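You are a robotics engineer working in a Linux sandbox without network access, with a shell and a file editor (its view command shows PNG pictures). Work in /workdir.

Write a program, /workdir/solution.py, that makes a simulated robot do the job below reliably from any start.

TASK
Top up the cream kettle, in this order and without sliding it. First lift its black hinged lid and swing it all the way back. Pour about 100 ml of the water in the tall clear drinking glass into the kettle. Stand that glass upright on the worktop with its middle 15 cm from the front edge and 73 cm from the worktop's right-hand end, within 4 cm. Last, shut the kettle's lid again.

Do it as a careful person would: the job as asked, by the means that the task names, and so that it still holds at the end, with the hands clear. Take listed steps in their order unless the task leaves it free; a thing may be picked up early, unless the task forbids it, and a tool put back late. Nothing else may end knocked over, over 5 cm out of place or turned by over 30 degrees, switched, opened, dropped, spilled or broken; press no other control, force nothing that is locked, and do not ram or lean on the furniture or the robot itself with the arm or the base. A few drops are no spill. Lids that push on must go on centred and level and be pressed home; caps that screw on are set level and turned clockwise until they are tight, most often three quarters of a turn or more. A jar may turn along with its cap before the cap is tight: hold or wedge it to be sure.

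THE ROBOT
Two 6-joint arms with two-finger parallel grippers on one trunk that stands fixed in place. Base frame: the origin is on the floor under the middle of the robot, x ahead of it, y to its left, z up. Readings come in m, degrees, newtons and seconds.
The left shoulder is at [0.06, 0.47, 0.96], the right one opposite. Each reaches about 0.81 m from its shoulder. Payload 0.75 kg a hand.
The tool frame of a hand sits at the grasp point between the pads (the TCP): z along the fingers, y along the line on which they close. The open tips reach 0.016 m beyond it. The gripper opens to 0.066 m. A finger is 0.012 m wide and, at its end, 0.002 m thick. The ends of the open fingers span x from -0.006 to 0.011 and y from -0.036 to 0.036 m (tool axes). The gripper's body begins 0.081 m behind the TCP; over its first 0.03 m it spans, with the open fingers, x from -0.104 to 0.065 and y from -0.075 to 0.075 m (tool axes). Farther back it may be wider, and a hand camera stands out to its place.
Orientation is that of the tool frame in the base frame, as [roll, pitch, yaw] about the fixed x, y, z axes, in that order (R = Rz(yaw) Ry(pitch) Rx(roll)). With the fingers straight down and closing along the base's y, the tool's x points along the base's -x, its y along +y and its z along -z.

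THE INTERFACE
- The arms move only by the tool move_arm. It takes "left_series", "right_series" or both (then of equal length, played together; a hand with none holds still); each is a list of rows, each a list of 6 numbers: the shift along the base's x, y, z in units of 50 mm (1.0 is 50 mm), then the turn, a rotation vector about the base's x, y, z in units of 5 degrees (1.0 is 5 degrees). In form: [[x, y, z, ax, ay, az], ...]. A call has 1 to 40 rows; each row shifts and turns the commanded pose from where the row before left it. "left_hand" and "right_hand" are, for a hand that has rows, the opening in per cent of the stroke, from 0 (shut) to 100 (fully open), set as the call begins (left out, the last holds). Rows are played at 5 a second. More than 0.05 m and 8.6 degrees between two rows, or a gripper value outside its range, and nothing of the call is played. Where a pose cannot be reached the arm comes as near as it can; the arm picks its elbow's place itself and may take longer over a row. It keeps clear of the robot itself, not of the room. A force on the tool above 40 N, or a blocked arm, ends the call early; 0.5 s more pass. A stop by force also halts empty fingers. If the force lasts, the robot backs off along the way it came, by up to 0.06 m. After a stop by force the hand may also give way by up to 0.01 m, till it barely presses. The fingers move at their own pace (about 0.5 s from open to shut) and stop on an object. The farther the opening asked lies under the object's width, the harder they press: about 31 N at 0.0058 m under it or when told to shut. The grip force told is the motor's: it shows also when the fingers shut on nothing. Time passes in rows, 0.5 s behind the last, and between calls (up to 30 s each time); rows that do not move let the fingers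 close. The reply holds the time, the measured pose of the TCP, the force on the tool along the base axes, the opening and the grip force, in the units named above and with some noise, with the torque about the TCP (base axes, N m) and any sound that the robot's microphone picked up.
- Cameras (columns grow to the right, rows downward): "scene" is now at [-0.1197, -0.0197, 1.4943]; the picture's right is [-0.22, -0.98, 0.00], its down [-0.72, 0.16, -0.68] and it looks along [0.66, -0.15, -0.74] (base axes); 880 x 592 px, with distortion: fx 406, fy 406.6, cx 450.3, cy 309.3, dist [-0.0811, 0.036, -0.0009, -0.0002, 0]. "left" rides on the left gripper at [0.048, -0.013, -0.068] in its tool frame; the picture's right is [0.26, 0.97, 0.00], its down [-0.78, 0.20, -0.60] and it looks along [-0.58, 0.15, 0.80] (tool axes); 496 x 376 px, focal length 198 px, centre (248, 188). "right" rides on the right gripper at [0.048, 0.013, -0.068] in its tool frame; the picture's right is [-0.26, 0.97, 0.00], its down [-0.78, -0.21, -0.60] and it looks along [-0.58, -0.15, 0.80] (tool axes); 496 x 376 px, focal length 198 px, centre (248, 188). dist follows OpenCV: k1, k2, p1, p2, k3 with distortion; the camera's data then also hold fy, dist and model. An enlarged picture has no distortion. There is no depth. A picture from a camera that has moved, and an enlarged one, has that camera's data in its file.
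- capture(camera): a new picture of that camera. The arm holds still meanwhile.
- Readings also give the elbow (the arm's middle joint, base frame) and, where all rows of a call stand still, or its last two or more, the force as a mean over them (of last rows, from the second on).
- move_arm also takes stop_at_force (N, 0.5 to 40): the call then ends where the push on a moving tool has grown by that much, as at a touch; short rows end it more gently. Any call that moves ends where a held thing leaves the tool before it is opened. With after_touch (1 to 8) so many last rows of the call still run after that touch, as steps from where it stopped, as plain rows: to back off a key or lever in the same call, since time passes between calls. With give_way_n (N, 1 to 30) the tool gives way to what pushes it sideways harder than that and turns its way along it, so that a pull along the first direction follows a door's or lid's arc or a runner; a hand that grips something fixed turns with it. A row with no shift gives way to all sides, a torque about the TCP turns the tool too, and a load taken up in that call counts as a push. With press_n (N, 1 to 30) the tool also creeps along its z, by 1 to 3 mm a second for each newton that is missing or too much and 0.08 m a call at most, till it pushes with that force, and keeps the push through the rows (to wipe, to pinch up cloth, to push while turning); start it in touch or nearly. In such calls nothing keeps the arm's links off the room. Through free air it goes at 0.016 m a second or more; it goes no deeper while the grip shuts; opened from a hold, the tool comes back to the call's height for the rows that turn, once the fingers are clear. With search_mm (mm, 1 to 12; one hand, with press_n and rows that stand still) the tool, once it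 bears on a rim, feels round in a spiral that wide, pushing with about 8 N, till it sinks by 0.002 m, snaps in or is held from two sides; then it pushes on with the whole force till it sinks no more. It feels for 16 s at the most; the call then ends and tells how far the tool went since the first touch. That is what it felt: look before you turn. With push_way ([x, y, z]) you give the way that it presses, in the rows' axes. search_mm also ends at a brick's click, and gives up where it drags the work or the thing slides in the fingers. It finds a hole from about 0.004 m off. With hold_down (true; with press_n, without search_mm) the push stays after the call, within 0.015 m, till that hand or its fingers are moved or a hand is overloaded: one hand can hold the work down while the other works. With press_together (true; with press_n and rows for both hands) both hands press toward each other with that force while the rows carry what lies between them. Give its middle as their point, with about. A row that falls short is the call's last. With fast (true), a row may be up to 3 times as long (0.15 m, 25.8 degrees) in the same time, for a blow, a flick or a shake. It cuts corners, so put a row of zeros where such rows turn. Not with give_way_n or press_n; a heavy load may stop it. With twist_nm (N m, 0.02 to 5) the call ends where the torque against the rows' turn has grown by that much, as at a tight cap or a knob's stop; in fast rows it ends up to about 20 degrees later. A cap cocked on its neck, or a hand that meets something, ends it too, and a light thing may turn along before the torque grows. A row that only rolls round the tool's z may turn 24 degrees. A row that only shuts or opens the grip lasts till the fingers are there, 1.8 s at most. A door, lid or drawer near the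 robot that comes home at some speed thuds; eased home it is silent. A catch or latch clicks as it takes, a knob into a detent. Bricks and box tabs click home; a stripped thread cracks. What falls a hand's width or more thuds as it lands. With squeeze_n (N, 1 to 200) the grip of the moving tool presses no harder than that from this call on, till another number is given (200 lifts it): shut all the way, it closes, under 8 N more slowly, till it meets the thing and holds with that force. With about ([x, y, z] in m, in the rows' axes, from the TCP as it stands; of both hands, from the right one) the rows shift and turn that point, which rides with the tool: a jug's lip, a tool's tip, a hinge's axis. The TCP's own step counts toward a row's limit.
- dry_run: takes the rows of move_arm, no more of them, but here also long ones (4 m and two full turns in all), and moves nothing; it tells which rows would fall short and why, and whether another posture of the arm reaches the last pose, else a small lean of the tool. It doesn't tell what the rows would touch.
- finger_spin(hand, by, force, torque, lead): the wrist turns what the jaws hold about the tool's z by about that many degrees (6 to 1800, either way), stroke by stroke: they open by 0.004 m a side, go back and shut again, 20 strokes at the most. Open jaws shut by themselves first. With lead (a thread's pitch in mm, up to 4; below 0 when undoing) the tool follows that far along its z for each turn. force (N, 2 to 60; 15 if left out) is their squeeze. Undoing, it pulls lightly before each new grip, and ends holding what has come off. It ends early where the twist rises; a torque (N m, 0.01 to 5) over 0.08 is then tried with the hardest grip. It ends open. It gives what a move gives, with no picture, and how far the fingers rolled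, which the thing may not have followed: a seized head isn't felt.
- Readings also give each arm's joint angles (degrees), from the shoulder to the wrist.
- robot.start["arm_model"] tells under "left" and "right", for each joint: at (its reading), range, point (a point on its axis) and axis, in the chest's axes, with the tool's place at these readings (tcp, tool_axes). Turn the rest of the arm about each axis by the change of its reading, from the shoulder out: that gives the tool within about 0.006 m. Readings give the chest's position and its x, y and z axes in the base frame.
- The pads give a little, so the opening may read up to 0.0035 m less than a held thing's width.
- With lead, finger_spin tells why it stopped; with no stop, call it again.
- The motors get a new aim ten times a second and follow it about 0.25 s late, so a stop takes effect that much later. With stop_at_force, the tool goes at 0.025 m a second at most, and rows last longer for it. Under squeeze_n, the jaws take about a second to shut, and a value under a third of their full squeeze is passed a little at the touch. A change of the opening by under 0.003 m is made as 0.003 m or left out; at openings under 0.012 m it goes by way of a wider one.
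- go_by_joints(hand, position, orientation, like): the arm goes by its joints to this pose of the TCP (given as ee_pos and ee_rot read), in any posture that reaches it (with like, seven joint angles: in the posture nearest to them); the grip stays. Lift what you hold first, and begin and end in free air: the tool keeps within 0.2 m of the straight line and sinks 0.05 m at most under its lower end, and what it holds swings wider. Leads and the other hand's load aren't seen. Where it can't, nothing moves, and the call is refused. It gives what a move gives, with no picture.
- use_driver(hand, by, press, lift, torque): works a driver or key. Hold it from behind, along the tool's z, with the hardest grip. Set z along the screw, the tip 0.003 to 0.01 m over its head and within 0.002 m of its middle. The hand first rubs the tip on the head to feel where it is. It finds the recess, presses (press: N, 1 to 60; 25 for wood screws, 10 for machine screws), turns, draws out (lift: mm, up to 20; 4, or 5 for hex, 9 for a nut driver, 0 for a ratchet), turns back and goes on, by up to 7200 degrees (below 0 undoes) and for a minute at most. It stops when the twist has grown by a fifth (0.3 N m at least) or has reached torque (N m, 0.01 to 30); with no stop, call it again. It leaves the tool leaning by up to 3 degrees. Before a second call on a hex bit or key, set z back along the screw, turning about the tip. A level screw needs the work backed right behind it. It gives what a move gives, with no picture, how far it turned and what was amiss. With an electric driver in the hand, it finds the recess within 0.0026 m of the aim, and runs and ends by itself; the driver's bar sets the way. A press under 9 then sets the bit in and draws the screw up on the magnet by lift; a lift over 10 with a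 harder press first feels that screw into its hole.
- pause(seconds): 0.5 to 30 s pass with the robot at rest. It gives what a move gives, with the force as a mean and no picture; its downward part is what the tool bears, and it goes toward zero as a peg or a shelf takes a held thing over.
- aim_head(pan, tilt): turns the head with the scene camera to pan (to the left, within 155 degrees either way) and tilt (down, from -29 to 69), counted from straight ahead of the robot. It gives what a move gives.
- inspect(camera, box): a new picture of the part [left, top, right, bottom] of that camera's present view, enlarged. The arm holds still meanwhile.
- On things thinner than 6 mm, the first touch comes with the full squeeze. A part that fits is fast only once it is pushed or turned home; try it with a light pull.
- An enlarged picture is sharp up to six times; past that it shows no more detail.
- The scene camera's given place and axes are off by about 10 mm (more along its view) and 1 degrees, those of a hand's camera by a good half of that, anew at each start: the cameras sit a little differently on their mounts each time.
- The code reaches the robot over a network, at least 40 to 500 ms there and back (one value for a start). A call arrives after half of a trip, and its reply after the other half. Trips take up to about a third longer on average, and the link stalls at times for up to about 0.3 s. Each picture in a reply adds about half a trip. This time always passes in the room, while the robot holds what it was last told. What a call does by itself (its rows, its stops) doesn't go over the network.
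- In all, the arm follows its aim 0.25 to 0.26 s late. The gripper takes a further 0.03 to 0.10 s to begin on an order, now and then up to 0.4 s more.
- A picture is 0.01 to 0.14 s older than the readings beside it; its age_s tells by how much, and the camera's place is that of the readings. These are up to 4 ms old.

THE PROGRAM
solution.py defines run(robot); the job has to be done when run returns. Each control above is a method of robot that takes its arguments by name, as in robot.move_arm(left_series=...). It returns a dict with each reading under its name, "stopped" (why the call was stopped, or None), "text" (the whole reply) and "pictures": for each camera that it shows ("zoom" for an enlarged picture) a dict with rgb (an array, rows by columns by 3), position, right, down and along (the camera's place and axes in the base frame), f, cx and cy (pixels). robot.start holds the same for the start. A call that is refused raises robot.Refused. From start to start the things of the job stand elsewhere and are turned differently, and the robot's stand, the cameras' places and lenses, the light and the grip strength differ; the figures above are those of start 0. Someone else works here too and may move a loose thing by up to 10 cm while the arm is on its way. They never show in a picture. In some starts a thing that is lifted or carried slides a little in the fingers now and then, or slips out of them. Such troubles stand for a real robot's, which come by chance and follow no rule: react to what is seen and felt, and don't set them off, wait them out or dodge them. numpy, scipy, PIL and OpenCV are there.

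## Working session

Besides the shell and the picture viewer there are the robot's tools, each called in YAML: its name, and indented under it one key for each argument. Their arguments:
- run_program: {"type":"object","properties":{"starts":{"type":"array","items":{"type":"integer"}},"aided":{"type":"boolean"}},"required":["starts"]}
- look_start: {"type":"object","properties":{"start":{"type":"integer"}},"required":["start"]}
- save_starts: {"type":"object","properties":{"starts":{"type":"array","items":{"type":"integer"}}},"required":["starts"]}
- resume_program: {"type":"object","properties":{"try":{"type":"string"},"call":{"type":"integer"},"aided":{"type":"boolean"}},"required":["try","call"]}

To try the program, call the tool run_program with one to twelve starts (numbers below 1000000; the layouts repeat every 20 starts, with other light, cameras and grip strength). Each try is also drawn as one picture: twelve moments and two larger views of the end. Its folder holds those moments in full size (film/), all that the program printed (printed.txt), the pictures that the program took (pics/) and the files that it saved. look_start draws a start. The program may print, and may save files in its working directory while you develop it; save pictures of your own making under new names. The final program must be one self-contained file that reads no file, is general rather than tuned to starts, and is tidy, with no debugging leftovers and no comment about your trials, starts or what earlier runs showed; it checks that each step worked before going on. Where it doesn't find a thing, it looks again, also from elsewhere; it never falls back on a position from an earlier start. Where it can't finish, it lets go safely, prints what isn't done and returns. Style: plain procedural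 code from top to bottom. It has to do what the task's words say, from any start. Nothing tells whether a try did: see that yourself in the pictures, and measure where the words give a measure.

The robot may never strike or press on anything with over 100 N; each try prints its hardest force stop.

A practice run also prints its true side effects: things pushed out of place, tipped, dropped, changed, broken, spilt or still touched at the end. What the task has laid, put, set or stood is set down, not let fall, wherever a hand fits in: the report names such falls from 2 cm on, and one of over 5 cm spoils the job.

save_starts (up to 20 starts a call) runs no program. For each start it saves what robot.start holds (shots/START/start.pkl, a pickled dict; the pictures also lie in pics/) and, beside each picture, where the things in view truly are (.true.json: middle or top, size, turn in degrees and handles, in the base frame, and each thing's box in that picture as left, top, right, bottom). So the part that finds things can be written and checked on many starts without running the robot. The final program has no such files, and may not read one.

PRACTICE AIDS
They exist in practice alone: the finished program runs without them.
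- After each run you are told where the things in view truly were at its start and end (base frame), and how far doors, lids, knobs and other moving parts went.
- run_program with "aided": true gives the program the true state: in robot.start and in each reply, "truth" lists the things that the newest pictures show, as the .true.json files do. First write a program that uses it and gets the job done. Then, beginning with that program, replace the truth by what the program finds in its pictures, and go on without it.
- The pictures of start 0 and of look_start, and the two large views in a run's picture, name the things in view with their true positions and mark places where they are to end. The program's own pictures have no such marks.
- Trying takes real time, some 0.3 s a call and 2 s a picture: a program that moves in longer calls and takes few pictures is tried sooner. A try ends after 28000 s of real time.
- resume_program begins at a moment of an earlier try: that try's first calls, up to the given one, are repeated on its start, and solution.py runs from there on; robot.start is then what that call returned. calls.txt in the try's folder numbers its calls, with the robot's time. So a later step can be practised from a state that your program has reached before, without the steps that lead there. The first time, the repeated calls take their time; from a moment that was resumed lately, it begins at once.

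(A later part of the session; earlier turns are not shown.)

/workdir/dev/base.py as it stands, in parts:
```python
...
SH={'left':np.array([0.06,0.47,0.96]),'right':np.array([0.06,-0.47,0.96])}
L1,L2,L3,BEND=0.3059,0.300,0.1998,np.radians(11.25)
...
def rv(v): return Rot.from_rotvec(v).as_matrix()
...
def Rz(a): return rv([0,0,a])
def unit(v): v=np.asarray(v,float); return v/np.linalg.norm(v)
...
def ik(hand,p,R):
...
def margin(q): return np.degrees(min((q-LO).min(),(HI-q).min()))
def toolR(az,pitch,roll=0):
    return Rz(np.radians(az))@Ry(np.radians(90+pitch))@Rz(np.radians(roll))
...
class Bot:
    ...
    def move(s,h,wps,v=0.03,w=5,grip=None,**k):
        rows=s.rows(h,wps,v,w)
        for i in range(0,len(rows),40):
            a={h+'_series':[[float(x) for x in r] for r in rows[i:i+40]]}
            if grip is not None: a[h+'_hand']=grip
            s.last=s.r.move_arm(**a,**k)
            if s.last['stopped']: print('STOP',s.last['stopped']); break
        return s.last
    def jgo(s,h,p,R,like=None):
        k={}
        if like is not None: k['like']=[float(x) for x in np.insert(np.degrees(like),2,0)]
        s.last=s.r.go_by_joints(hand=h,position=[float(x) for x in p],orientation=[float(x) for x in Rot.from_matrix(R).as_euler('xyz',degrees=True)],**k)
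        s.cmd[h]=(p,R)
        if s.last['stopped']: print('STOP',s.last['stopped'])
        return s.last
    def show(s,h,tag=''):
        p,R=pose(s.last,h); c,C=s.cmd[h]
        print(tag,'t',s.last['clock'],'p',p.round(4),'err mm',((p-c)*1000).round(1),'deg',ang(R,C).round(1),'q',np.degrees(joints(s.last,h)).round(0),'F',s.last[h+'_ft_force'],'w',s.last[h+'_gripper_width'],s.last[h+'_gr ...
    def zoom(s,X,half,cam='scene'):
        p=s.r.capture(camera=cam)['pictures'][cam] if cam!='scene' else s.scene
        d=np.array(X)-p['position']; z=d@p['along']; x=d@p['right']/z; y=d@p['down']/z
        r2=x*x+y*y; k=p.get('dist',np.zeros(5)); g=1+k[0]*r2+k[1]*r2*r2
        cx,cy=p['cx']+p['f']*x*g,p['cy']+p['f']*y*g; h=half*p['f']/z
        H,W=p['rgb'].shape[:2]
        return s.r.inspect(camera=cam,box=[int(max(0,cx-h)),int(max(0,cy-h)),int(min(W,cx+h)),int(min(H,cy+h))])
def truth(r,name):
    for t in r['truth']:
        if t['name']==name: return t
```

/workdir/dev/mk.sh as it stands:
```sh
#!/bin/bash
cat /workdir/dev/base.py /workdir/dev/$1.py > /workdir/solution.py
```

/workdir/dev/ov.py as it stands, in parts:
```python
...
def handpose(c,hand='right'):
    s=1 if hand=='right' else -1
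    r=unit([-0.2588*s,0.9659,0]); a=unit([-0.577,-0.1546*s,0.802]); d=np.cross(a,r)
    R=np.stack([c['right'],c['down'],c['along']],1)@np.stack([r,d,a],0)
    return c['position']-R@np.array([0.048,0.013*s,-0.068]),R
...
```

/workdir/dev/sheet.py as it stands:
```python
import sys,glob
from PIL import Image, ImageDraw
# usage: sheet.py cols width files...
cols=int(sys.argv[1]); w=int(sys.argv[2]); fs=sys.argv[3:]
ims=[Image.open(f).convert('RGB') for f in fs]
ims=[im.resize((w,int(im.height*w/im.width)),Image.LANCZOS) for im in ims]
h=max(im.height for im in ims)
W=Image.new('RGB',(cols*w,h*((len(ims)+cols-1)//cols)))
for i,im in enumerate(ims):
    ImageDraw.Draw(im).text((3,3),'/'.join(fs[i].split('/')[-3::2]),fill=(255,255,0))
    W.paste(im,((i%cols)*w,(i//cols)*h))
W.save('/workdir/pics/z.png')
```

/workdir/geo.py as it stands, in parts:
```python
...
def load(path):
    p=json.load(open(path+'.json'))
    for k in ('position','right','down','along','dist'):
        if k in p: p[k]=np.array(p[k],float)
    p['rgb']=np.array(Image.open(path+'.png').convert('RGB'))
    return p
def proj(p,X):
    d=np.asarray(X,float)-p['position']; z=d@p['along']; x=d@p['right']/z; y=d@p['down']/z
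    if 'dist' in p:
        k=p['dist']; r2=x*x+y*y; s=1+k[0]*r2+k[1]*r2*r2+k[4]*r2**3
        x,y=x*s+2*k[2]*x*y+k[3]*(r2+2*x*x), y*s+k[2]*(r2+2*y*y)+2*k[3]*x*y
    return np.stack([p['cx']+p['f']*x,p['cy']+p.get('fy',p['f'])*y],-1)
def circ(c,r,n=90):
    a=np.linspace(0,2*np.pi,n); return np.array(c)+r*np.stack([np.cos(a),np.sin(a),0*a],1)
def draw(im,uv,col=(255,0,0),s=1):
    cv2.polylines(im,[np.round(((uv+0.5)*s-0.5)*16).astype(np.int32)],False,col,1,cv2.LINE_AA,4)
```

View /workdir/pics/z.png

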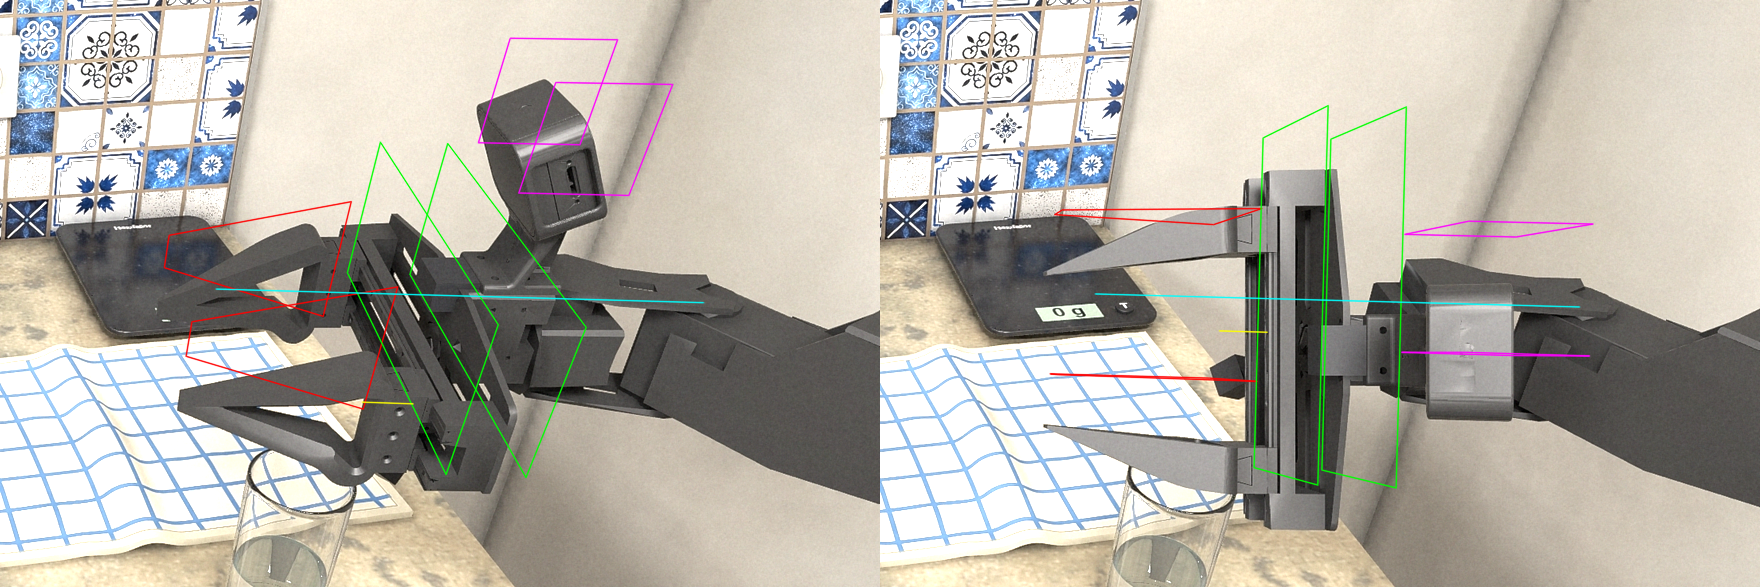

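```bash
cd /workdir
cat > dev/e2.py <<'EOF'
def best(h,p,R):
    s=ik(h,p,R)
    return max(s,key=margin) if s else None
def run(robot):
    b=Bot(robot); b.scene=robot.start['pictures']['scene']
    np.set_printoptions(suppress=True,linewidth=200)
    lid=truth(robot.start,'kettle lid'); g=truth(robot.start,'tall glass'); k=truth(robot.start,'kettle')
    import json; json.dump(robot.start['truth'],open('truth.json','w'))
    b.zoom(np.array(lid['centre'])-[0,0,.09],0.16); b.zoom(lid['centre'],0.09); b.zoom(g['centre'],0.1)
    kn=np.array(lid['handles'][0]); opts=[]
    for h in SH:
        d=kn-SH[h]; nat=np.degrees(np.arctan2(d[1],d[0]))
        for da in range(-40,41,5):
            az=nat+da; R=toolR(az,25,180); q=best(h,kn,R)
            if q is None or margin(q)<10 or q[2]<np.radians(35): continue
            phi=abs((k['yaw']-az+180)%360-180)
            opts.append((abs(phi-110),h,az))
    _,h,az=min(opts); print(h,az,_)
    home=b.cmd[h]
    R=toolR(az,25,180)
    p=kn-R[:,2]*0.08+[0,0,.06]
    b.jgo(h,p,R,best(h,p,R)); b.show(h); robot.capture(camera=h); b.zoom(kn,0.15)
    p=kn-R[:,2]*0.05+[0,0,.015]
    b.move(h,[(p,R)]); b.show(h); robot.capture(camera=h); robot.inspect(camera=h,box=[100,40,396,260]); b.zoom(kn,0.1)
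    b.move(h,[(p-R[:,2]*0.08+[0,0,.06],R)])
    if h=='left': b.jgo(h,*home,np.radians([0,-19,91,0,109,0]))
    h='right'; c=np.array(g['centre']); c[2]=0.91+0.095
    d=c-SH[h]; az=np.degrees(np.arctan2(d[1],d[0]))+35
    R=toolR(az,20,180); a=toolR(az,0)[:,2]
    p=c-a*0.10+[0,0,.12]
    b.jgo(h,p,R,best(h,p,R)); b.show(h); robot.capture(camera=h)
    p=c-a*0.10+[0,0,.05]
    b.move(h,[(p,R)]); b.show(h); robot.capture(camera=h)
    p=c-a*0.065+[0,0,.005]
    b.move(h,[(p,R)]); b.show(h); robot.capture(camera=h); robot.inspect(camera=h,box=[100,0,396,220]); b.zoom(c,0.13)
EOF
dev/mk.sh e2
```

```text
(no output)
```

run_program:
  starts: [0,3,6,1]
  aided: true

```text
start 0: the program ran to its end; ended at 14 s after 20 calls; force stops 0; side effects: none; picture: runs/005_start0/film.png
truly, at the start (base frame, m): kettle lid middle [0.438, -0.089, 1.109], turned to -0.0 degrees (shut 0.0, open 82.0); tall glass middle [0.45, -0.25, 0.985], turned -62.0 degrees; kettle middle [0.449, -0.063, 1.008], turned 68.0 degrees; deep worktop top [0.67, 0.12, 0.91], turned -90.0 degrees; dirty teaspoon middle [0.6, 0.34, 0.917], turned -78.0 degrees
truly, at the end (base frame, m): kettle lid middle [0.438, -0.089, 1.109], turned to -0.0 degrees (shut 0.0, open 82.0); tall glass middle [0.45, -0.25, 0.985], turned -62.0 degrees; kettle middle [0.449, -0.063, 1.008], turned 68.0 degrees; deep worktop top [0.67, 0.12, 0.91], turned -90.0 degrees; dish towel middle [0.695, -0.372, 0.914], its own corners [[0.561, -0.21, 0.913], [0.571, -0.544, 0.913], [0.829, -0.533, 0.913], [0.817, -0.199, 0.914]], 99% lying open; tea drawer middle [0.49, -0.161, 0.747], slid to 0.0 (shut 0.0, open 0.4); dirty teaspoon middle [0.6, 0.34, 0.917], turned -78.0 degrees;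 tea mug middle [0.715, -0.01, 0.957], turned 140.0 degrees; dirty cereal bowl middle [0.702, 0.482, 0.95], turned -90.0 degrees
truly, parts that move: kettle lid turns from 0 (shut) to 82 (open) degrees: -0 at the start, -0 to -0 on the way, -0 at the end; tea drawer slides from 0 (shut) to 400 (open) mm: 0 at the start, 0 to 0 on the way, 0 at the end; kettle switch turns from 0 (shut) to 14 (open) degrees: -0 at the start, -0 to -0 on the way, -0 at the end
left -42.05338829032856 0.05338829032859849
 t 3.1 p [ 0.3801 -0.0551  1.2135] err mm [  1.9   0.3 -12.3] deg [1.1 1.3 0.4] q [  65.   20.   54.  -29.   48. -149.] F [-7.6, 18.6, -11.1] w 0.066 0.1 []
 t 4.6 p [ 0.3973 -0.0737  1.1621] err mm [-1.1 -0.1 -6. ] deg [ 0.5  0.8 -0. ] q [  64.   23.   60.  -32.   39. -144.] F [0.3, -5.0, 8.5] w 0.066 0.1 []
 t 11.4 p [ 0.4052 -0.3392  1.1234] err mm [-1.6  1.  -1.6] deg [-0.6  0.1  0.8] q [ -8. -15. 119.  73.  70.  82.] F [0.4, 0.6, 5.1] w 0.066 0.1 []
 t 12.7 p [ 0.4072 -0.3396  1.0542] err mm [ 0.4  0.6 -0.8] deg [-0.3  0.3  0.7] q [ -8. -10. 128.  79.  66.  67.] F [1.6, -1.4, 5.4] w 0.066 0.0 []
 t 13.8 p [ 0.4245 -0.3078  1.01  ] err mm [2.6 0.8 0. ] deg [-0.3  0.2  0.3] q [ -1.  -2. 130.  87.  59.  58.] F [2.0, -2.4, 5.9] w 0.066 0.1 []

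start 3: the program ran to its end; ended at 13 s after 19 calls; force stops 0; side effects: none; picture: runs/005_start3/film.png
truly, at the start (base frame, m): kettle lid middle [0.498, -0.052, 1.109], turned to -0.0 degrees (shut 0.0, open 82.0); tall glass middle [0.461, -0.372, 0.985], turned -24.0 degrees; kettle middle [0.471, -0.059, 1.008], turned -165.0 degrees; deep worktop top [0.72, 0.12, 0.91], turned -90.0 degrees
truly, at the end (base frame, m): kettle lid middle [0.498, -0.052, 1.109], turned to -0.0 degrees (shut 0.0, open 82.0); tall glass middle [0.461, -0.372, 0.985], turned -24.0 degrees; kettle middle [0.471, -0.059, 1.008], turned -165.0 degrees; deep worktop top [0.72, 0.12, 0.91], turned -90.0 degrees; dish towel middle [0.745, -0.372, 0.914], its own corners [[0.611, -0.21, 0.913], [0.621, -0.544, 0.913], [0.879, -0.533, 0.913], [0.867, -0.199, 0.914]], 99% lying open; tea drawer middle [0.54, -0.161, 0.747], slid to 0.0 (shut 0.0, open 0.4)
truly, parts that move: kettle lid turns from 0 (shut) to 82 (open) degrees: -0 at the start, -0 to -0 on the way, -0 at the end; kettle switch turns from 0 (shut) to 14 (open) degrees: -0 at the start, -0 to -0 on the way, -0 at the end; tea drawer slides from 0 (shut) to 400 (open) mm: 0 at the start, 0 to 0 on the way, 0 at the end
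right 82.9709410462196 2.0290589537804067
 t 3.0 p [ 0.5059 -0.1219  1.2163] err mm [ 1.8 -1.9 -9.5] deg [-1.2  0.7  0.1] q [ 22.  23.  49.  55.  74. 120.] F [-19.0, -9.0, -11.0] w 0.066 0.1 []
 t 4.7 p [ 0.509  -0.0954  1.1639] err mm [ 1.5 -2.4 -4.2] deg [-0.6  0.1 -0.1] q [ 25.  23.  60.  58.  65. 112.] F [3.6, 0.8, 7.4] w 0.066 0.0 []
 t 9.2 p [ 0.3977 -0.4478  1.1173] err mm [ 2.7 -0.6 -7.7] deg [0.3 1.5 0.5] q [-29. -19. 124.  72.  75.  82.] F [11.3, -7.1, 3.4] w 0.066 0.1 []
 t 10.6 p [ 0.3926 -0.4472  1.0559] err mm [-2.4 -0.   0.9] deg [-0.3  0.   0.6] q [-30. -16. 134.  77.  71.  66.] F [0.9, -0.7, 6.6] w 0.066 0.2 []
 t 11.8 p [ 0.4174 -0.4211  1.0107] err mm [-0.7 -0.2  0.7] deg [-0.2 -0.   0.3] q [-22.  -8. 136.  85.  63.  56.] F [1.6, -2.5, 7.2] w 0.066 0.0 []

start 6: the program crashed; ended at 1 s after 4 calls; force stops 0; side effects: none; picture: runs/005_start6/film.png
truly, at the start (base frame, m): kettle lid middle [0.473, -0.065, 1.109], turned to -0.0 degrees (shut 0.0, open 82.0); tall glass middle [0.509, -0.27, 0.985], turned 173.0 degrees; kettle middle [0.499, -0.056, 1.008], turned 21.0 degrees; deep worktop top [0.72, 0.12, 0.91], turned -90.0 degrees
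truly, at the end (base frame, m): kettle lid middle [0.473, -0.065, 1.109], turned to -0.0 degrees (shut 0.0, open 82.0); tall glass middle [0.509, -0.27, 0.985], turned 173.0 degrees; kettle middle [0.499, -0.056, 1.008], turned 21.0 degrees; deep worktop top [0.72, 0.12, 0.91], turned -90.0 degrees
truly, parts that move: kettle lid turns from 0 (shut) to 82 (open) degrees: -0 at the start, -0 to -0 on the way, -0 at the end
left -88.70951642200497 0.290483577995019
Traceback (most recent call last):
  File "solution.py", line 98, in run
    b.jgo(h,p,R,best(h,p,R)); b.show(h); robot.capture(camera=h); b.zoom(kn,0.15)
    ~~~~~^^^^^^^^^^^^^^^^^^^
  File "solution.py", line 60, in jgo
    s.last=s.r.go_by_joints(hand=h,position=[float(x) for x in p],orientation=[float(x) for x in Rot.from_matrix(R).as_euler('xyz',degrees=True)],**k)
           ~~~~~~~~~~~~~~~~^^^^^^^^^^^^^^^^^^^^^^^^^^^^^^^^^^^^^^^^^^^^^^^^^^^^^^^^^^^^^^^^^^^^^^^^^^^^^^^^^^^^^^^^^^^^^^^^^^^^^^^^^^^^^^^^^^^^^^^^^^^
Refused: it found no way there; nothing moved

start 1: the program ran to its end; ended at 16 s after 19 calls; force stops 0; side effects: none; picture: runs/005_start1/film.png
truly, at the start (base frame, m): kettle lid middle [0.432, -0.031, 1.109], turned to -0.0 degrees (shut 0.0, open 82.0); tall glass middle [0.346, -0.356, 0.985], turned 45.0 degrees; kettle middle [0.441, -0.058, 1.008], turned -70.0 degrees; deep worktop top [0.62, 0.12, 0.91], turned -90.0 degrees; dirty teaspoon middle [0.55, 0.34, 0.917], turned -78.0 degrees; dirty cereal bowl middle [0.652, 0.482, 0.95], turned -90.0 degrees; kettle switch middle [0.358, -0.113, 0.932], turned to -0.0 degrees (shut 0.0, open 14.0); dirty side plate middle [0.655, 0.485, 0.92], turned -50.0 degrees; dish towel middle [0.645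, -0.372, 0.914], its own corners [[0.511, -0.21, 0.913], [0.521, -0.544, 0.913], [0.779, -0.533, 0.913], [0.767, -0.199, 0.914]], 99% lying open; cutlery drawer middle [0.443, 0.534, 0.748], slid to 0.0 (shut 0.0, open 0.4); dirty mug middle [0.665, 0.325, 0.957], turned -140.0 degrees
truly, at the end (base frame, m): kettle lid middle [0.432, -0.031, 1.109], turned to -0.0 degrees (shut 0.0, open 82.0); tall glass middle [0.346, -0.356, 0.985], turned 45.0 degrees; kettle middle [0.441, -0.058, 1.008], turned -70.0 degrees; deep worktop top [0.62, 0.12, 0.91], turned -90.0 degrees; kettle switch middle [0.358, -0.113, 0.932], turned to -0.0 degrees (shut 0.0, open 14.0); dish towel middle [0.645, -0.372, 0.914], its own corners [[0.511, -0.21, 0.913], [0.521, -0.544, 0.913], [0.779, -0.533, 0.913], [0.767, -0.199, 0.914]], 99% lying open; dirty teaspoon middle [0.55, 0.34, 0.917], turned -78.0 degrees; tea drawer middle [0.44, -0.161, 0.747], slid to 0.0 (shut 0.0, open 0.4); dirty cereal bowl middle [0.652, 0.482, 0.95], turned -90.0 degrees; dirty side plate middle [0.655, 0.485, 0.92], turned -50.0 degrees; cutlery drawer middle [0.443, 0.534, 0.748], slid to 0.0 (shut 0.0, open 0.4); dirty mug middle [0.665, 0.325, 0.957], turned -140.0 degrees
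truly, parts that move: kettle lid turns from 0 (shut) to 82 (open) degrees: -0 at the start, -0 to -0 on the way, -0 at the end; kettle switch turns from 0 (shut) to 14 (open) degrees: -0 at the start, -0 to -0 on the way, -0 at the end; cutlery drawer slides from 0 (shut) to 400 (open) mm: 0 at the start, 0 to 0 on the way, 0 at the end; tea drawer slides from 0 (shut) to 400 (open) mm: 0 at the start, 0 to 0 on the way, 0 at the end
right 41.12537194019972 1.1253719401997273
 t 3.9 p [ 0.3717 -0.0655  1.2158] err mm [  0.3  -1.8 -10. ] deg [-0.9  1.2 -0.3] q [  58.   -4.   86.  -26.   39. -151.] F [-7.1, -12.5, -7.3] w 0.0661 0.1 []
 t 5.8 p [ 0.3897 -0.0454  1.167 ] err mm [-2.2  0.4 -1.1] deg [-0.4  0.4 -0. ] q [  58.    1.   91.  -32.   29. -144.] F [0.2, 2.4, 7.5] w 0.0661 0.0 []
 t 12.2 p [ 0.2934 -0.442   1.1209] err mm [ 2.3 -2.4 -4.1] deg [-0.2  0.8 -0. ] q [-44. -32. 133.  68.  97.  77.] F [10.7, -6.9, 3.0] w 0.0661 0.0 []
 t 13.9 p [ 0.2914 -0.4402  1.0575] err mm [ 0.3 -0.6  2.5] deg [-0.3  0.  -0.1] q [-45. -29. 143.  67.  91.  63.] F [0.4, -1.4, 7.4] w 0.0661 0.1 []
 t 15.3 p [ 0.3096 -0.4117  1.0121] err mm [-0.7 -1.4  2.1] deg [-0.4  0.1  0.1] q [-34. -24. 150.  73.  78.  55.] F [0.7, -3.2, 6.8] w 0.0661 0.1 []
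```

```bash
cd /workdir && ls runs/005_start0 runs/005_start0/pics/*.png | tr '\n' ' '; python3 dev/sheet.py 4 496 $(ls runs/005_start0/pics/*.png | tail -n +7)
```

```text
runs/005_start0/pics/000_left.png runs/005_start0/pics/000_right.png runs/005_start0/pics/000_scene.png runs/005_start0/pics/001_zoom.png runs/005_start0/pics/002_zoom.png runs/005_start0/pics/003_zoom.png runs/005_start0/pics/005_left.png runs/005_start0/pics/006_zoom.png runs/005_start0/pics/008_left.png runs/005_start0/pics/009_zoom.png runs/005_start0/pics/010_zoom.png runs/005_start0/pics/015_right.png runs/005_start0/pics/018_right.png runs/005_start0/pics/020_right.png runs/005_start0/pics/021_zoom.png runs/005_start0/pics/022_zoom.png  runs/005_start0: calls.txt film film.png pics printed.txt solution.py truth.json 
```

View /workdir/pics/z.png

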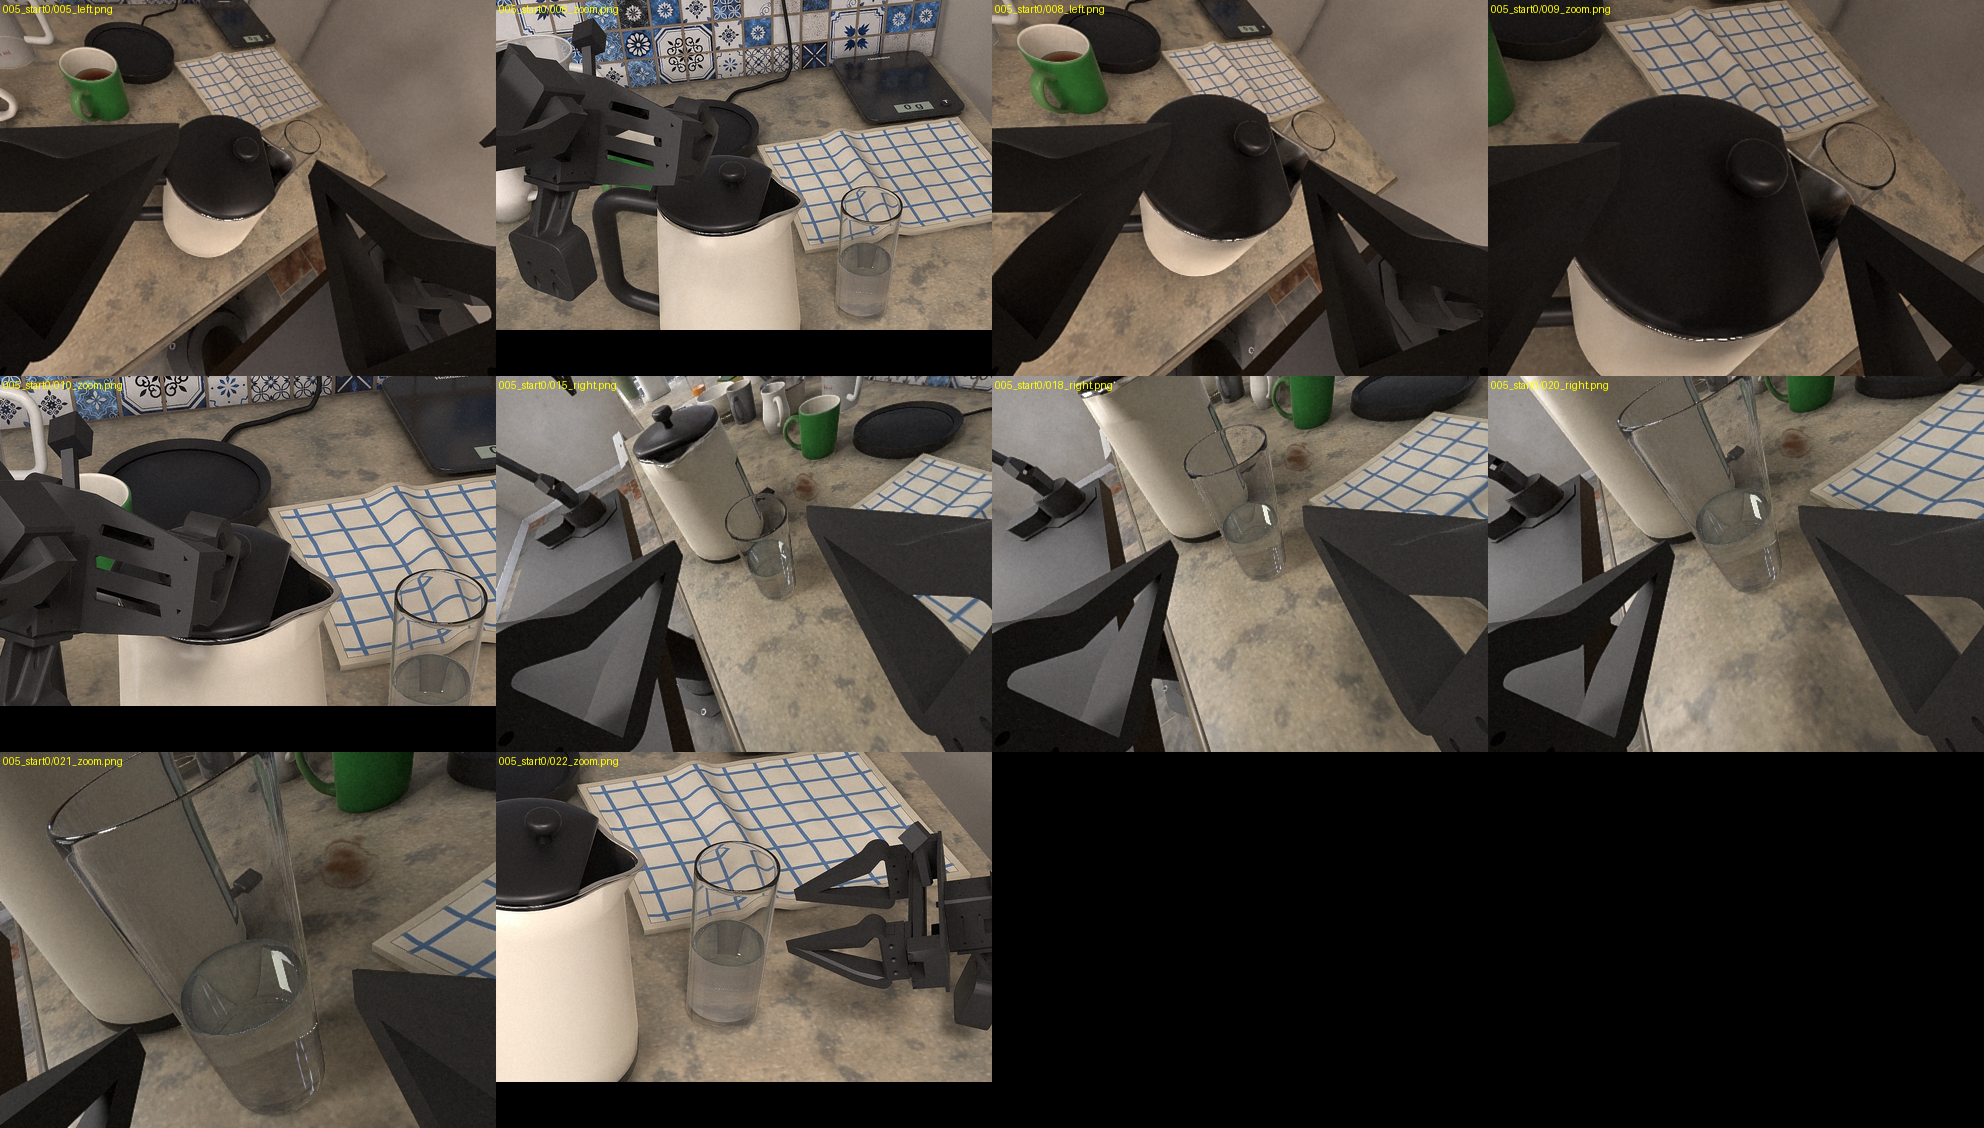

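```bash
cd /workdir && cat > dev/k1.py <<'EOF'
import sys; sys.path[:0]=['/workdir','/workdir/dev']
from geo import *; from base import *
ims=[]
for run,name in(('005_start0','001'),('005_start1','001'),('005_start3','001'),('005_start6','001')):
    p=load(f'runs/{run}/pics/{name}_zoom'); T=json.load(open(f'runs/{run}/truth.json'))
    lid=[t for t in T if t['name']=='kettle lid'][0]; k=[t for t in T if t['name']=='kettle'][0]
    c=np.array(lid['centre']); c[2]=0.91; R=Rz(np.radians(k['yaw']))
    im=np.clip(255*(p['rgb']/255)**0.6,0,255).astype(np.uint8)
    def L(pts,col): draw(im,proj(p,c+np.array(pts)@R.T),col)
    L(circ([0,0,.199],.0575),(255,0,0)); L(circ([0,0,.012],.076),(255,0,0)); L(circ([-.016,0,.222],.012),(0,255,0))
    L([[-.04,-.04,.199],[-.0815,0,.196],[-.04,.04,.199],[-.04,-.04,.199]],(0,255,255))
    L([[.058,0,.178],[.11,0,.185],[.126,0,.17],[.124,0,.07],[.11,0,.045],[.075,0,.04]],(255,255,0))
    ims.append(cv2.resize(im[:,150:750],None,fx=1,fy=1))
Image.fromarray(np.vstack([np.hstack(ims[:2]),np.hstack(ims[2:])])).save('pics/z.png')
EOF
python3 dev/k1.py
```

```text
(no output)
```

View /workdir/pics/z.png

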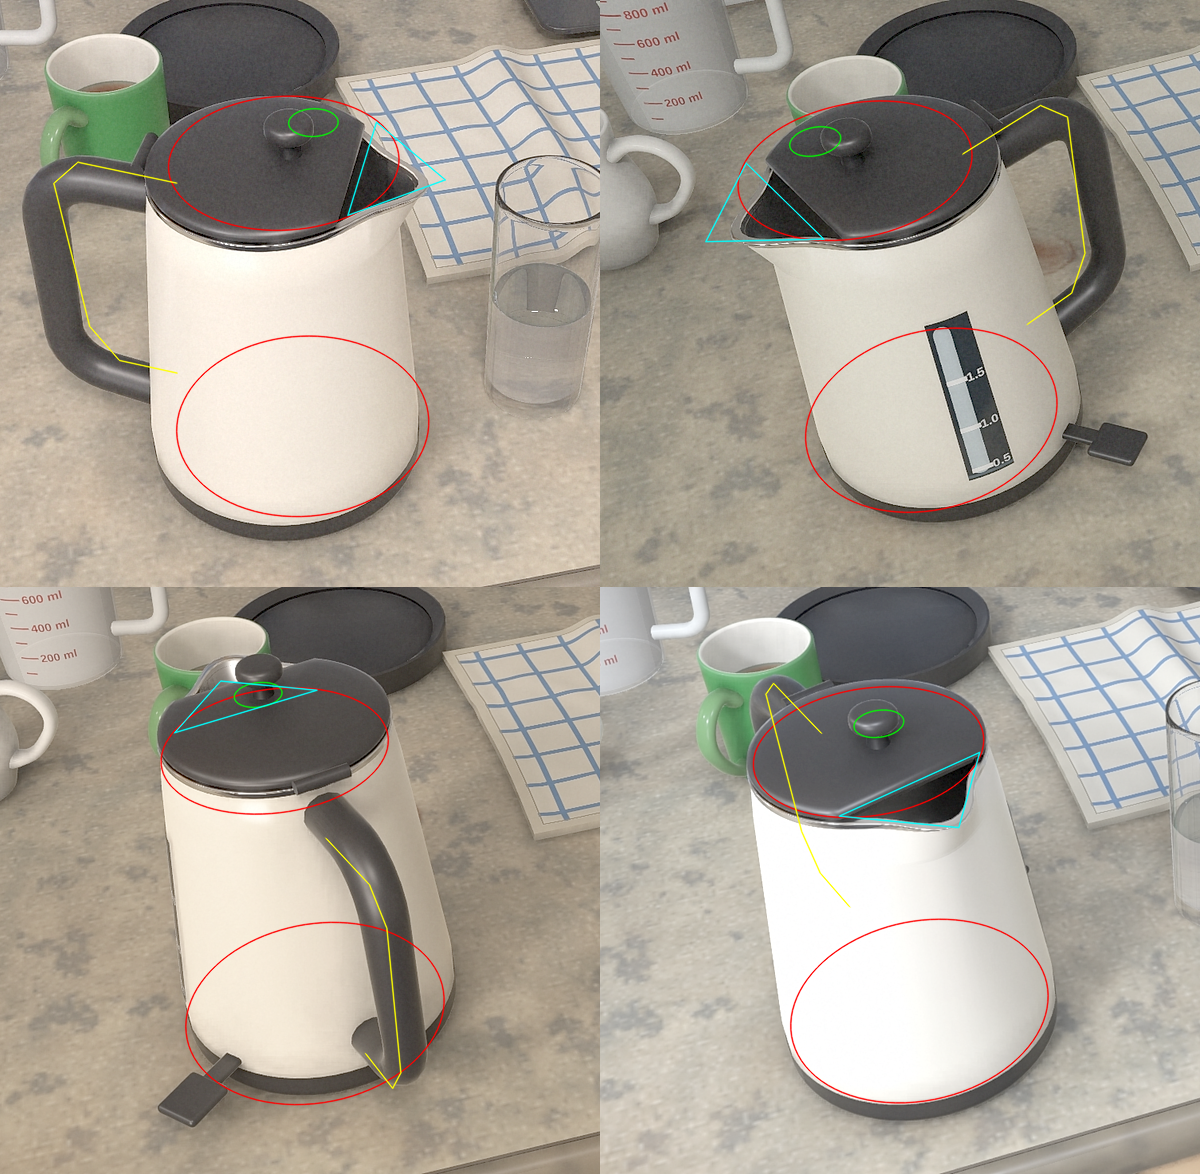

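```bash
cd /workdir && cat > dev/vis.py <<'EOF'
import sys; sys.path[:0]=['/workdir','/workdir/dev']
from geo import *; from base import *
from scipy.optimize import least_squares
M=dict(r0=.078,r1=.0635,rb=.0765,zb=.012,rb0=.0765,rt=.0605,zt=.191,rl=.059,zl=.2,cut=-.038,tip=-.0815,ztip=.194,sy=.016,
       hx=.126,hx2=.124,hz=.183,hz0=.178,hz2=.045,hr=.011,kx=-.016,kr=.012,kz=.222)
def arc(r,z,a,x0=0):
    P=np.stack([x0+r*np.cos(a),r*np.sin(a),z+0*a],1); T=np.stack([-np.sin(a),np.cos(a),0*a],1); O=np.stack([np.cos(a),np.sin(a),0*a],1)
    return P,T,O
def handle_path(m):
    a=np.radians([0,30,60,90]); c=.022
    pts=[[.072,m['hz0']],[.088,(m['hz0']+m['hz'])/2]]
    pts+=[[m['hx']-c+c*np.sin(t),m['hz']-c+c*np.cos(t)] for t in a]
    pts+=[[m['hx']+(m['hx2']-m['hx'])*f,z] for f,z in zip(np.linspace(0,1,8)[1:-1],np.linspace(m['hz']-c,m['hz2']+.03,8)[1:-1])]
    pts+=[[m['hx2']-.03+.03*np.cos(t),m['hz2']+.03-.03*np.sin(t)] for t in a]
    P=np.array([[x,0,z] for x,z in pts]); return P,np.gradient(P,axis=0)
def hidden(P,C):
    s=np.linspace(0.01,0.2,20)[None,:,None]; d=C-P; Q=P[:,None]+s*(d/np.linalg.norm(d,axis=1)[:,None])[:,None]
    return ((np.hypot(Q[...,0],Q[...,1])<.083-.1*Q[...,2])&(Q[...,2]<.204)).any(1)
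def kettle(C,m=M):
    out=[]; ac=np.arctan2(C[1],C[0]); D=np.hypot(C[0],C[1]); up=np.array([0,0,1.])
    z=np.linspace(.04,.165,14); sl=(m['r1']-m['r0'])/.125; r=m['r0']+sl*(z-.04)
    for s in(1,-1):
        a=ac+s*np.arccos(np.clip((r-sl*(z-C[2]))/D,-1,1)); P,_,O=arc(r,z,a)
        out.append((P,O*sl+up,-O,(r-sl*(z-C[2]))/D<.9,0))
    a=ac+np.radians(np.linspace(-60,60,21)); ok=np.full(len(a),(C[2]-.01)/(D-.07)<1.6)
    P,T,O=arc(m['rb'],m['zb'],a); out.append((P,T,0*O+up,ok,1))
    P,T,O=arc(m['rb0'],0,a); out.append((P,T,O,ok,2))
    a=np.radians(np.linspace(-128,128,49)); near=np.cos(a-ac)
    P,T,O=arc(m['rt'],m['zt'],a); out.append((P,T,O,near>.45+.06/D*.5,3))
    P,T,O=arc(m['rl'],m['zl'],a); out.append((P,T,O,near<.1,4))
    for s in(1,-1):
        f=np.linspace(.1,.9,7)[:,None]; A=np.array([-.048,s*(.02+m['sy']),m['zt']]); B=np.array([m['tip'],s*.004,m['ztip']])
        P=A+(B-A)*f; T=0*P+(B-A); O=0*P+unit(np.cross(B-A,up))*s
        out.append((P,T,O,((C-P)*O).sum(1)>.3*D,5))
    H,T=handle_path(m); O=np.cross(T,C-H); O/=np.linalg.norm(O,axis=1)[:,None]
    for s in(1,-1):
        P=H+s*O*m['hr']; out.append((P,T,s*O,~hidden(P,C),6))
    return [np.concatenate([np.broadcast_to(o[i],(len(o[0]),)) if i==4 else o[i] for o in out]) for i in range(5)]
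def place(x):
    return np.array(x[:3]),rv([x[4],x[5],0])@Rz(x[3])
def outline(p,x,model,**k):
    c,R=place(x); P,T,N,ok,g=model((p['position']-c)@R,**k)
    W=c+P@R.T; u=proj(p,W); t=proj(p,W+1e-3*T@R.T/np.linalg.norm(T,axis=1)[:,None])-u
    n=np.stack([-t[:,1],t[:,0]],1); n/=np.linalg.norm(n,axis=1)[:,None]+1e-12
    n*=np.sign(((proj(p,W+1e-3*N@R.T)-u)*n).sum(1))[:,None]
    return u,n,ok,g
def logim(p): return np.log(p['rgb'].astype(np.float32).mean(2)+20)
def sample(I,uv):
    sh=uv.shape[:-1]; uv=uv.reshape(-1,sh[-1],2).astype(np.float32)
    return cv2.remap(I,uv,None,cv2.INTER_LINEAR,borderMode=cv2.BORDER_CONSTANT,borderValue=np.nan).reshape(sh)
def measure(I,u,n,reach):
    step=max(.5,reach/16); s=np.arange(-18,19)*step
    J=cv2.GaussianBlur(I,(0,0),max(.8,step))
    v=sample(J,u[:,None]+n[:,None]*s[None,:,None]); g=np.nan_to_num(v[:,4:]-v[:,:-4]); s=s[2:-2]
    k=np.argmax(g*np.exp(-.5*(s/(.8*s[-1]))**2),1); k=np.clip(k,1,len(s)-2); i=np.arange(len(u))
    a,b,c=g[i,k-1],g[i,k],g[i,k+1]
    return s[k]+step*np.clip(.5*(a-c)/np.minimum(a-2*b+c,-1e-6),-1,1),b
def fit(p,x0,sig,model,reaches=(.016,.012,.008,.005,.003,.002),mask=None,x=None,**k):
    I=logim(p); x0=np.array(x0,float); x=x0.copy() if x is None else np.array(x,float); sig=np.array(sig,float)
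    for reach in reaches:
        px=p['f']/((x[:3]+[0,0,.15]-p['position'])@p['along'])
        u,n,ok,g=outline(p,x,model,**k); off,st=measure(I,u,n,reach*px)
        if mask is not None: ok=ok&(sample(mask,u[None])[0]<.5)
        w=np.clip(st/.25,0,1)*ok*(st>.05); tgt=u+n*off[:,None]; sc=max(reach/4*px,.6)
        for it in range(3):
            f=lambda y:((outline(p,y,model,**k)[0]-tgt)*n).sum(1)
            r=f(x); Jm=np.stack([(f(x+1e-4*e)-r)/1e-4 for e in np.eye(len(x))],1)
            W=w/(1+(r/sc)**2)**2/sc**2/4
            x=x-np.linalg.solve(Jm.T@(Jm*W[:,None])+np.diag(1/sig**2),Jm.T@(W*r)+(x-x0)/sig**2)
    r=f(x); good=(np.abs(r)<max(.001*px,1))&(w>.3)
    return x,dict(tgt=tgt,n=n,w=w,ok=ok,g=g,r=r/px,px=px,share=good.sum()/max(1,ok.sum()))
def show(p,x,model,info=None,**k):
    im=np.clip(255*(p['rgb']/255)**0.6,0,255).astype(np.uint8); u,n,ok,g=outline(p,x,model,**k)
    for a in u[ok]: cv2.circle(im,tuple(np.round(a*16).astype(int)),24,(255,0,0),-1,cv2.LINE_AA,4)
    if info:
        for a,w in zip(info['tgt'],info['w']):
            if w>.3: cv2.circle(im,tuple(np.round(a*16).astype(int)),16,(0,255,0),-1,cv2.LINE_AA,4)
    return im
def tile(ims,cols,w):
    ims=[cv2.resize(i,(w,int(i.shape[0]*w/i.shape[1])),interpolation=cv2.INTER_AREA) for i in ims]; h=max(i.shape[0] for i in ims)
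    W=np.zeros((h*((len(ims)+cols-1)//cols),w*cols,3),np.uint8)
    for k,i in enumerate(ims): W[(k//cols)*h:(k//cols)*h+i.shape[0],(k%cols)*w:(k%cols+1)*w]=i
    Image.fromarray(W).save('/workdir/pics/z.png')
def ktruth(T):
    lid=[t for t in T if t['name']=='kettle lid'][0]; k=[t for t in T if t['name']=='kettle'][0]
    return np.r_[lid['centre'][:2],.91,np.radians(k['yaw']),0,0]
EOF
cat > dev/k2.py <<'EOF'
from vis import *
np.set_printoptions(suppress=True,precision=4,linewidth=200)
data=[]
for s in(0,1,3,6):
    data.append((load(f'runs/005_start{s}/pics/001_zoom'),ktruth(json.load(open(f'runs/005_start{s}/truth.json')))))
for s in range(20):
    data.append((load(f'shots/{s}/pics/000_scene'),ktruth(json.load(open(f'shots/{s}/pics/000_scene.true.json'))['things'])))
sig=np.array([.012,.012,.012,.02,.012,.012]); m=dict(M); keys=[k for k in M if k not in('cut','kx','kr','kz')]
xs=[x for p,x in data]
for rnd in range(5):
    res=[fit(p,x0,sig,kettle,x=x,m=m,**({} if rnd==0 else dict(reaches=(.005,.003,.002)))) for (p,x0),x in zip(data,xs)]; xs=[r[0] for r in res]
    A=np.zeros((len(keys),)*2); B=np.zeros(len(keys))
    for (p,x0),(x,inf) in zip(data,res):
        f=lambda x,m:((outline(p,x,kettle,m=m)[0]-inf['tgt'])*inf['n']).sum(1)
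        r=f(x,m); W=inf['w']/(1+(r/(.001*inf['px']))**2)**2/4
        Jx=np.stack([(f(x+1e-4*e,m)-r)/1e-4 for e in np.eye(6)],1); Jm=np.stack([(f(x,{**m,k:m[k]+1e-4})-r)/1e-4 for k in keys],1)
        H=np.linalg.inv(Jx.T@(Jx*W[:,None])+np.diag(1/sig**2)); Cx=Jm.T@(Jx*W[:,None])
        A+=Jm.T@(Jm*W[:,None])-Cx@H@Cx.T; B+=Jm.T@(W*r)-Cx@H@(Jx.T@(W*r)+(x-x0)/sig**2)
    ps=np.array([.0005 if k=='r0' else .004 for k in keys]); d=-np.linalg.solve(A+np.diag(1/ps**2),B+np.array([m[k]-M[k] for k in keys])/ps**2)
    for k,v in zip(keys,d): m[k]=round(float(m[k]+v),4)
    print(np.mean([r[1]['share'] for r in res]))
print(m)
E=np.array([x-x0 for (p,x0),x in zip(data,xs)]); E[:,:3]*=1000; E[:,3:]*=57.3; print(E.mean(0),E.std(0)); print([round(r[1]['share'],2) for r in res])
tile([show(data[i][0],res[i][0],kettle,res[i][1],m=m)[:,150:750] for i in range(4)],2,600)
EOF
python3 dev/k2.py
```

```text
0.6228393051674629
0.7060141689777351
0.7320112998336642
0.743366206311296
0.7512492580621286
{'r0': 0.0774, 'r1': 0.0634, 'rb': 0.0787, 'zb': 0.0145, 'rb0': 0.0779, 'rt': 0.0575, 'zt': 0.1904, 'rl': 0.0589, 'zl': 0.1993, 'cut': -0.038, 'tip': -0.0812, 'ztip': 0.1944, 'sy': 0.0121, 'hx': 0.1223, 'hx2': 0.127, 'hz': 0.1793, 'hz0': 0.1772, 'hz2': 0.0411, 'hr': 0.0111, 'kx': -0.016, 'kr': 0.012, 'kz': 0.222}
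[ 3.2733 -2.1872  0.688  -0.0198 -0.0972  0.0357] [8.1263 8.3141 9.3912 0.4089 0.3656 0.1846]
[np.float64(0.81), np.float64(0.82), np.float64(0.71), np.float64(0.87), np.float64(0.72), np.float64(0.74), np.float64(0.19), np.float64(0.71), np.float64(0.82), np.float64(0.75), np.float64(0.86), np.float64(0.83), np.float64(0.8), np.float64(0.81), np.float64(0.8), np.float64(0.84), np.float64(0.72), np.float64(0.7), np.float64(0.75), np.float64(0.78), np.float64(0.65), np.float64(0.72), np.float64(0.83), np.float64(0.79)]
```

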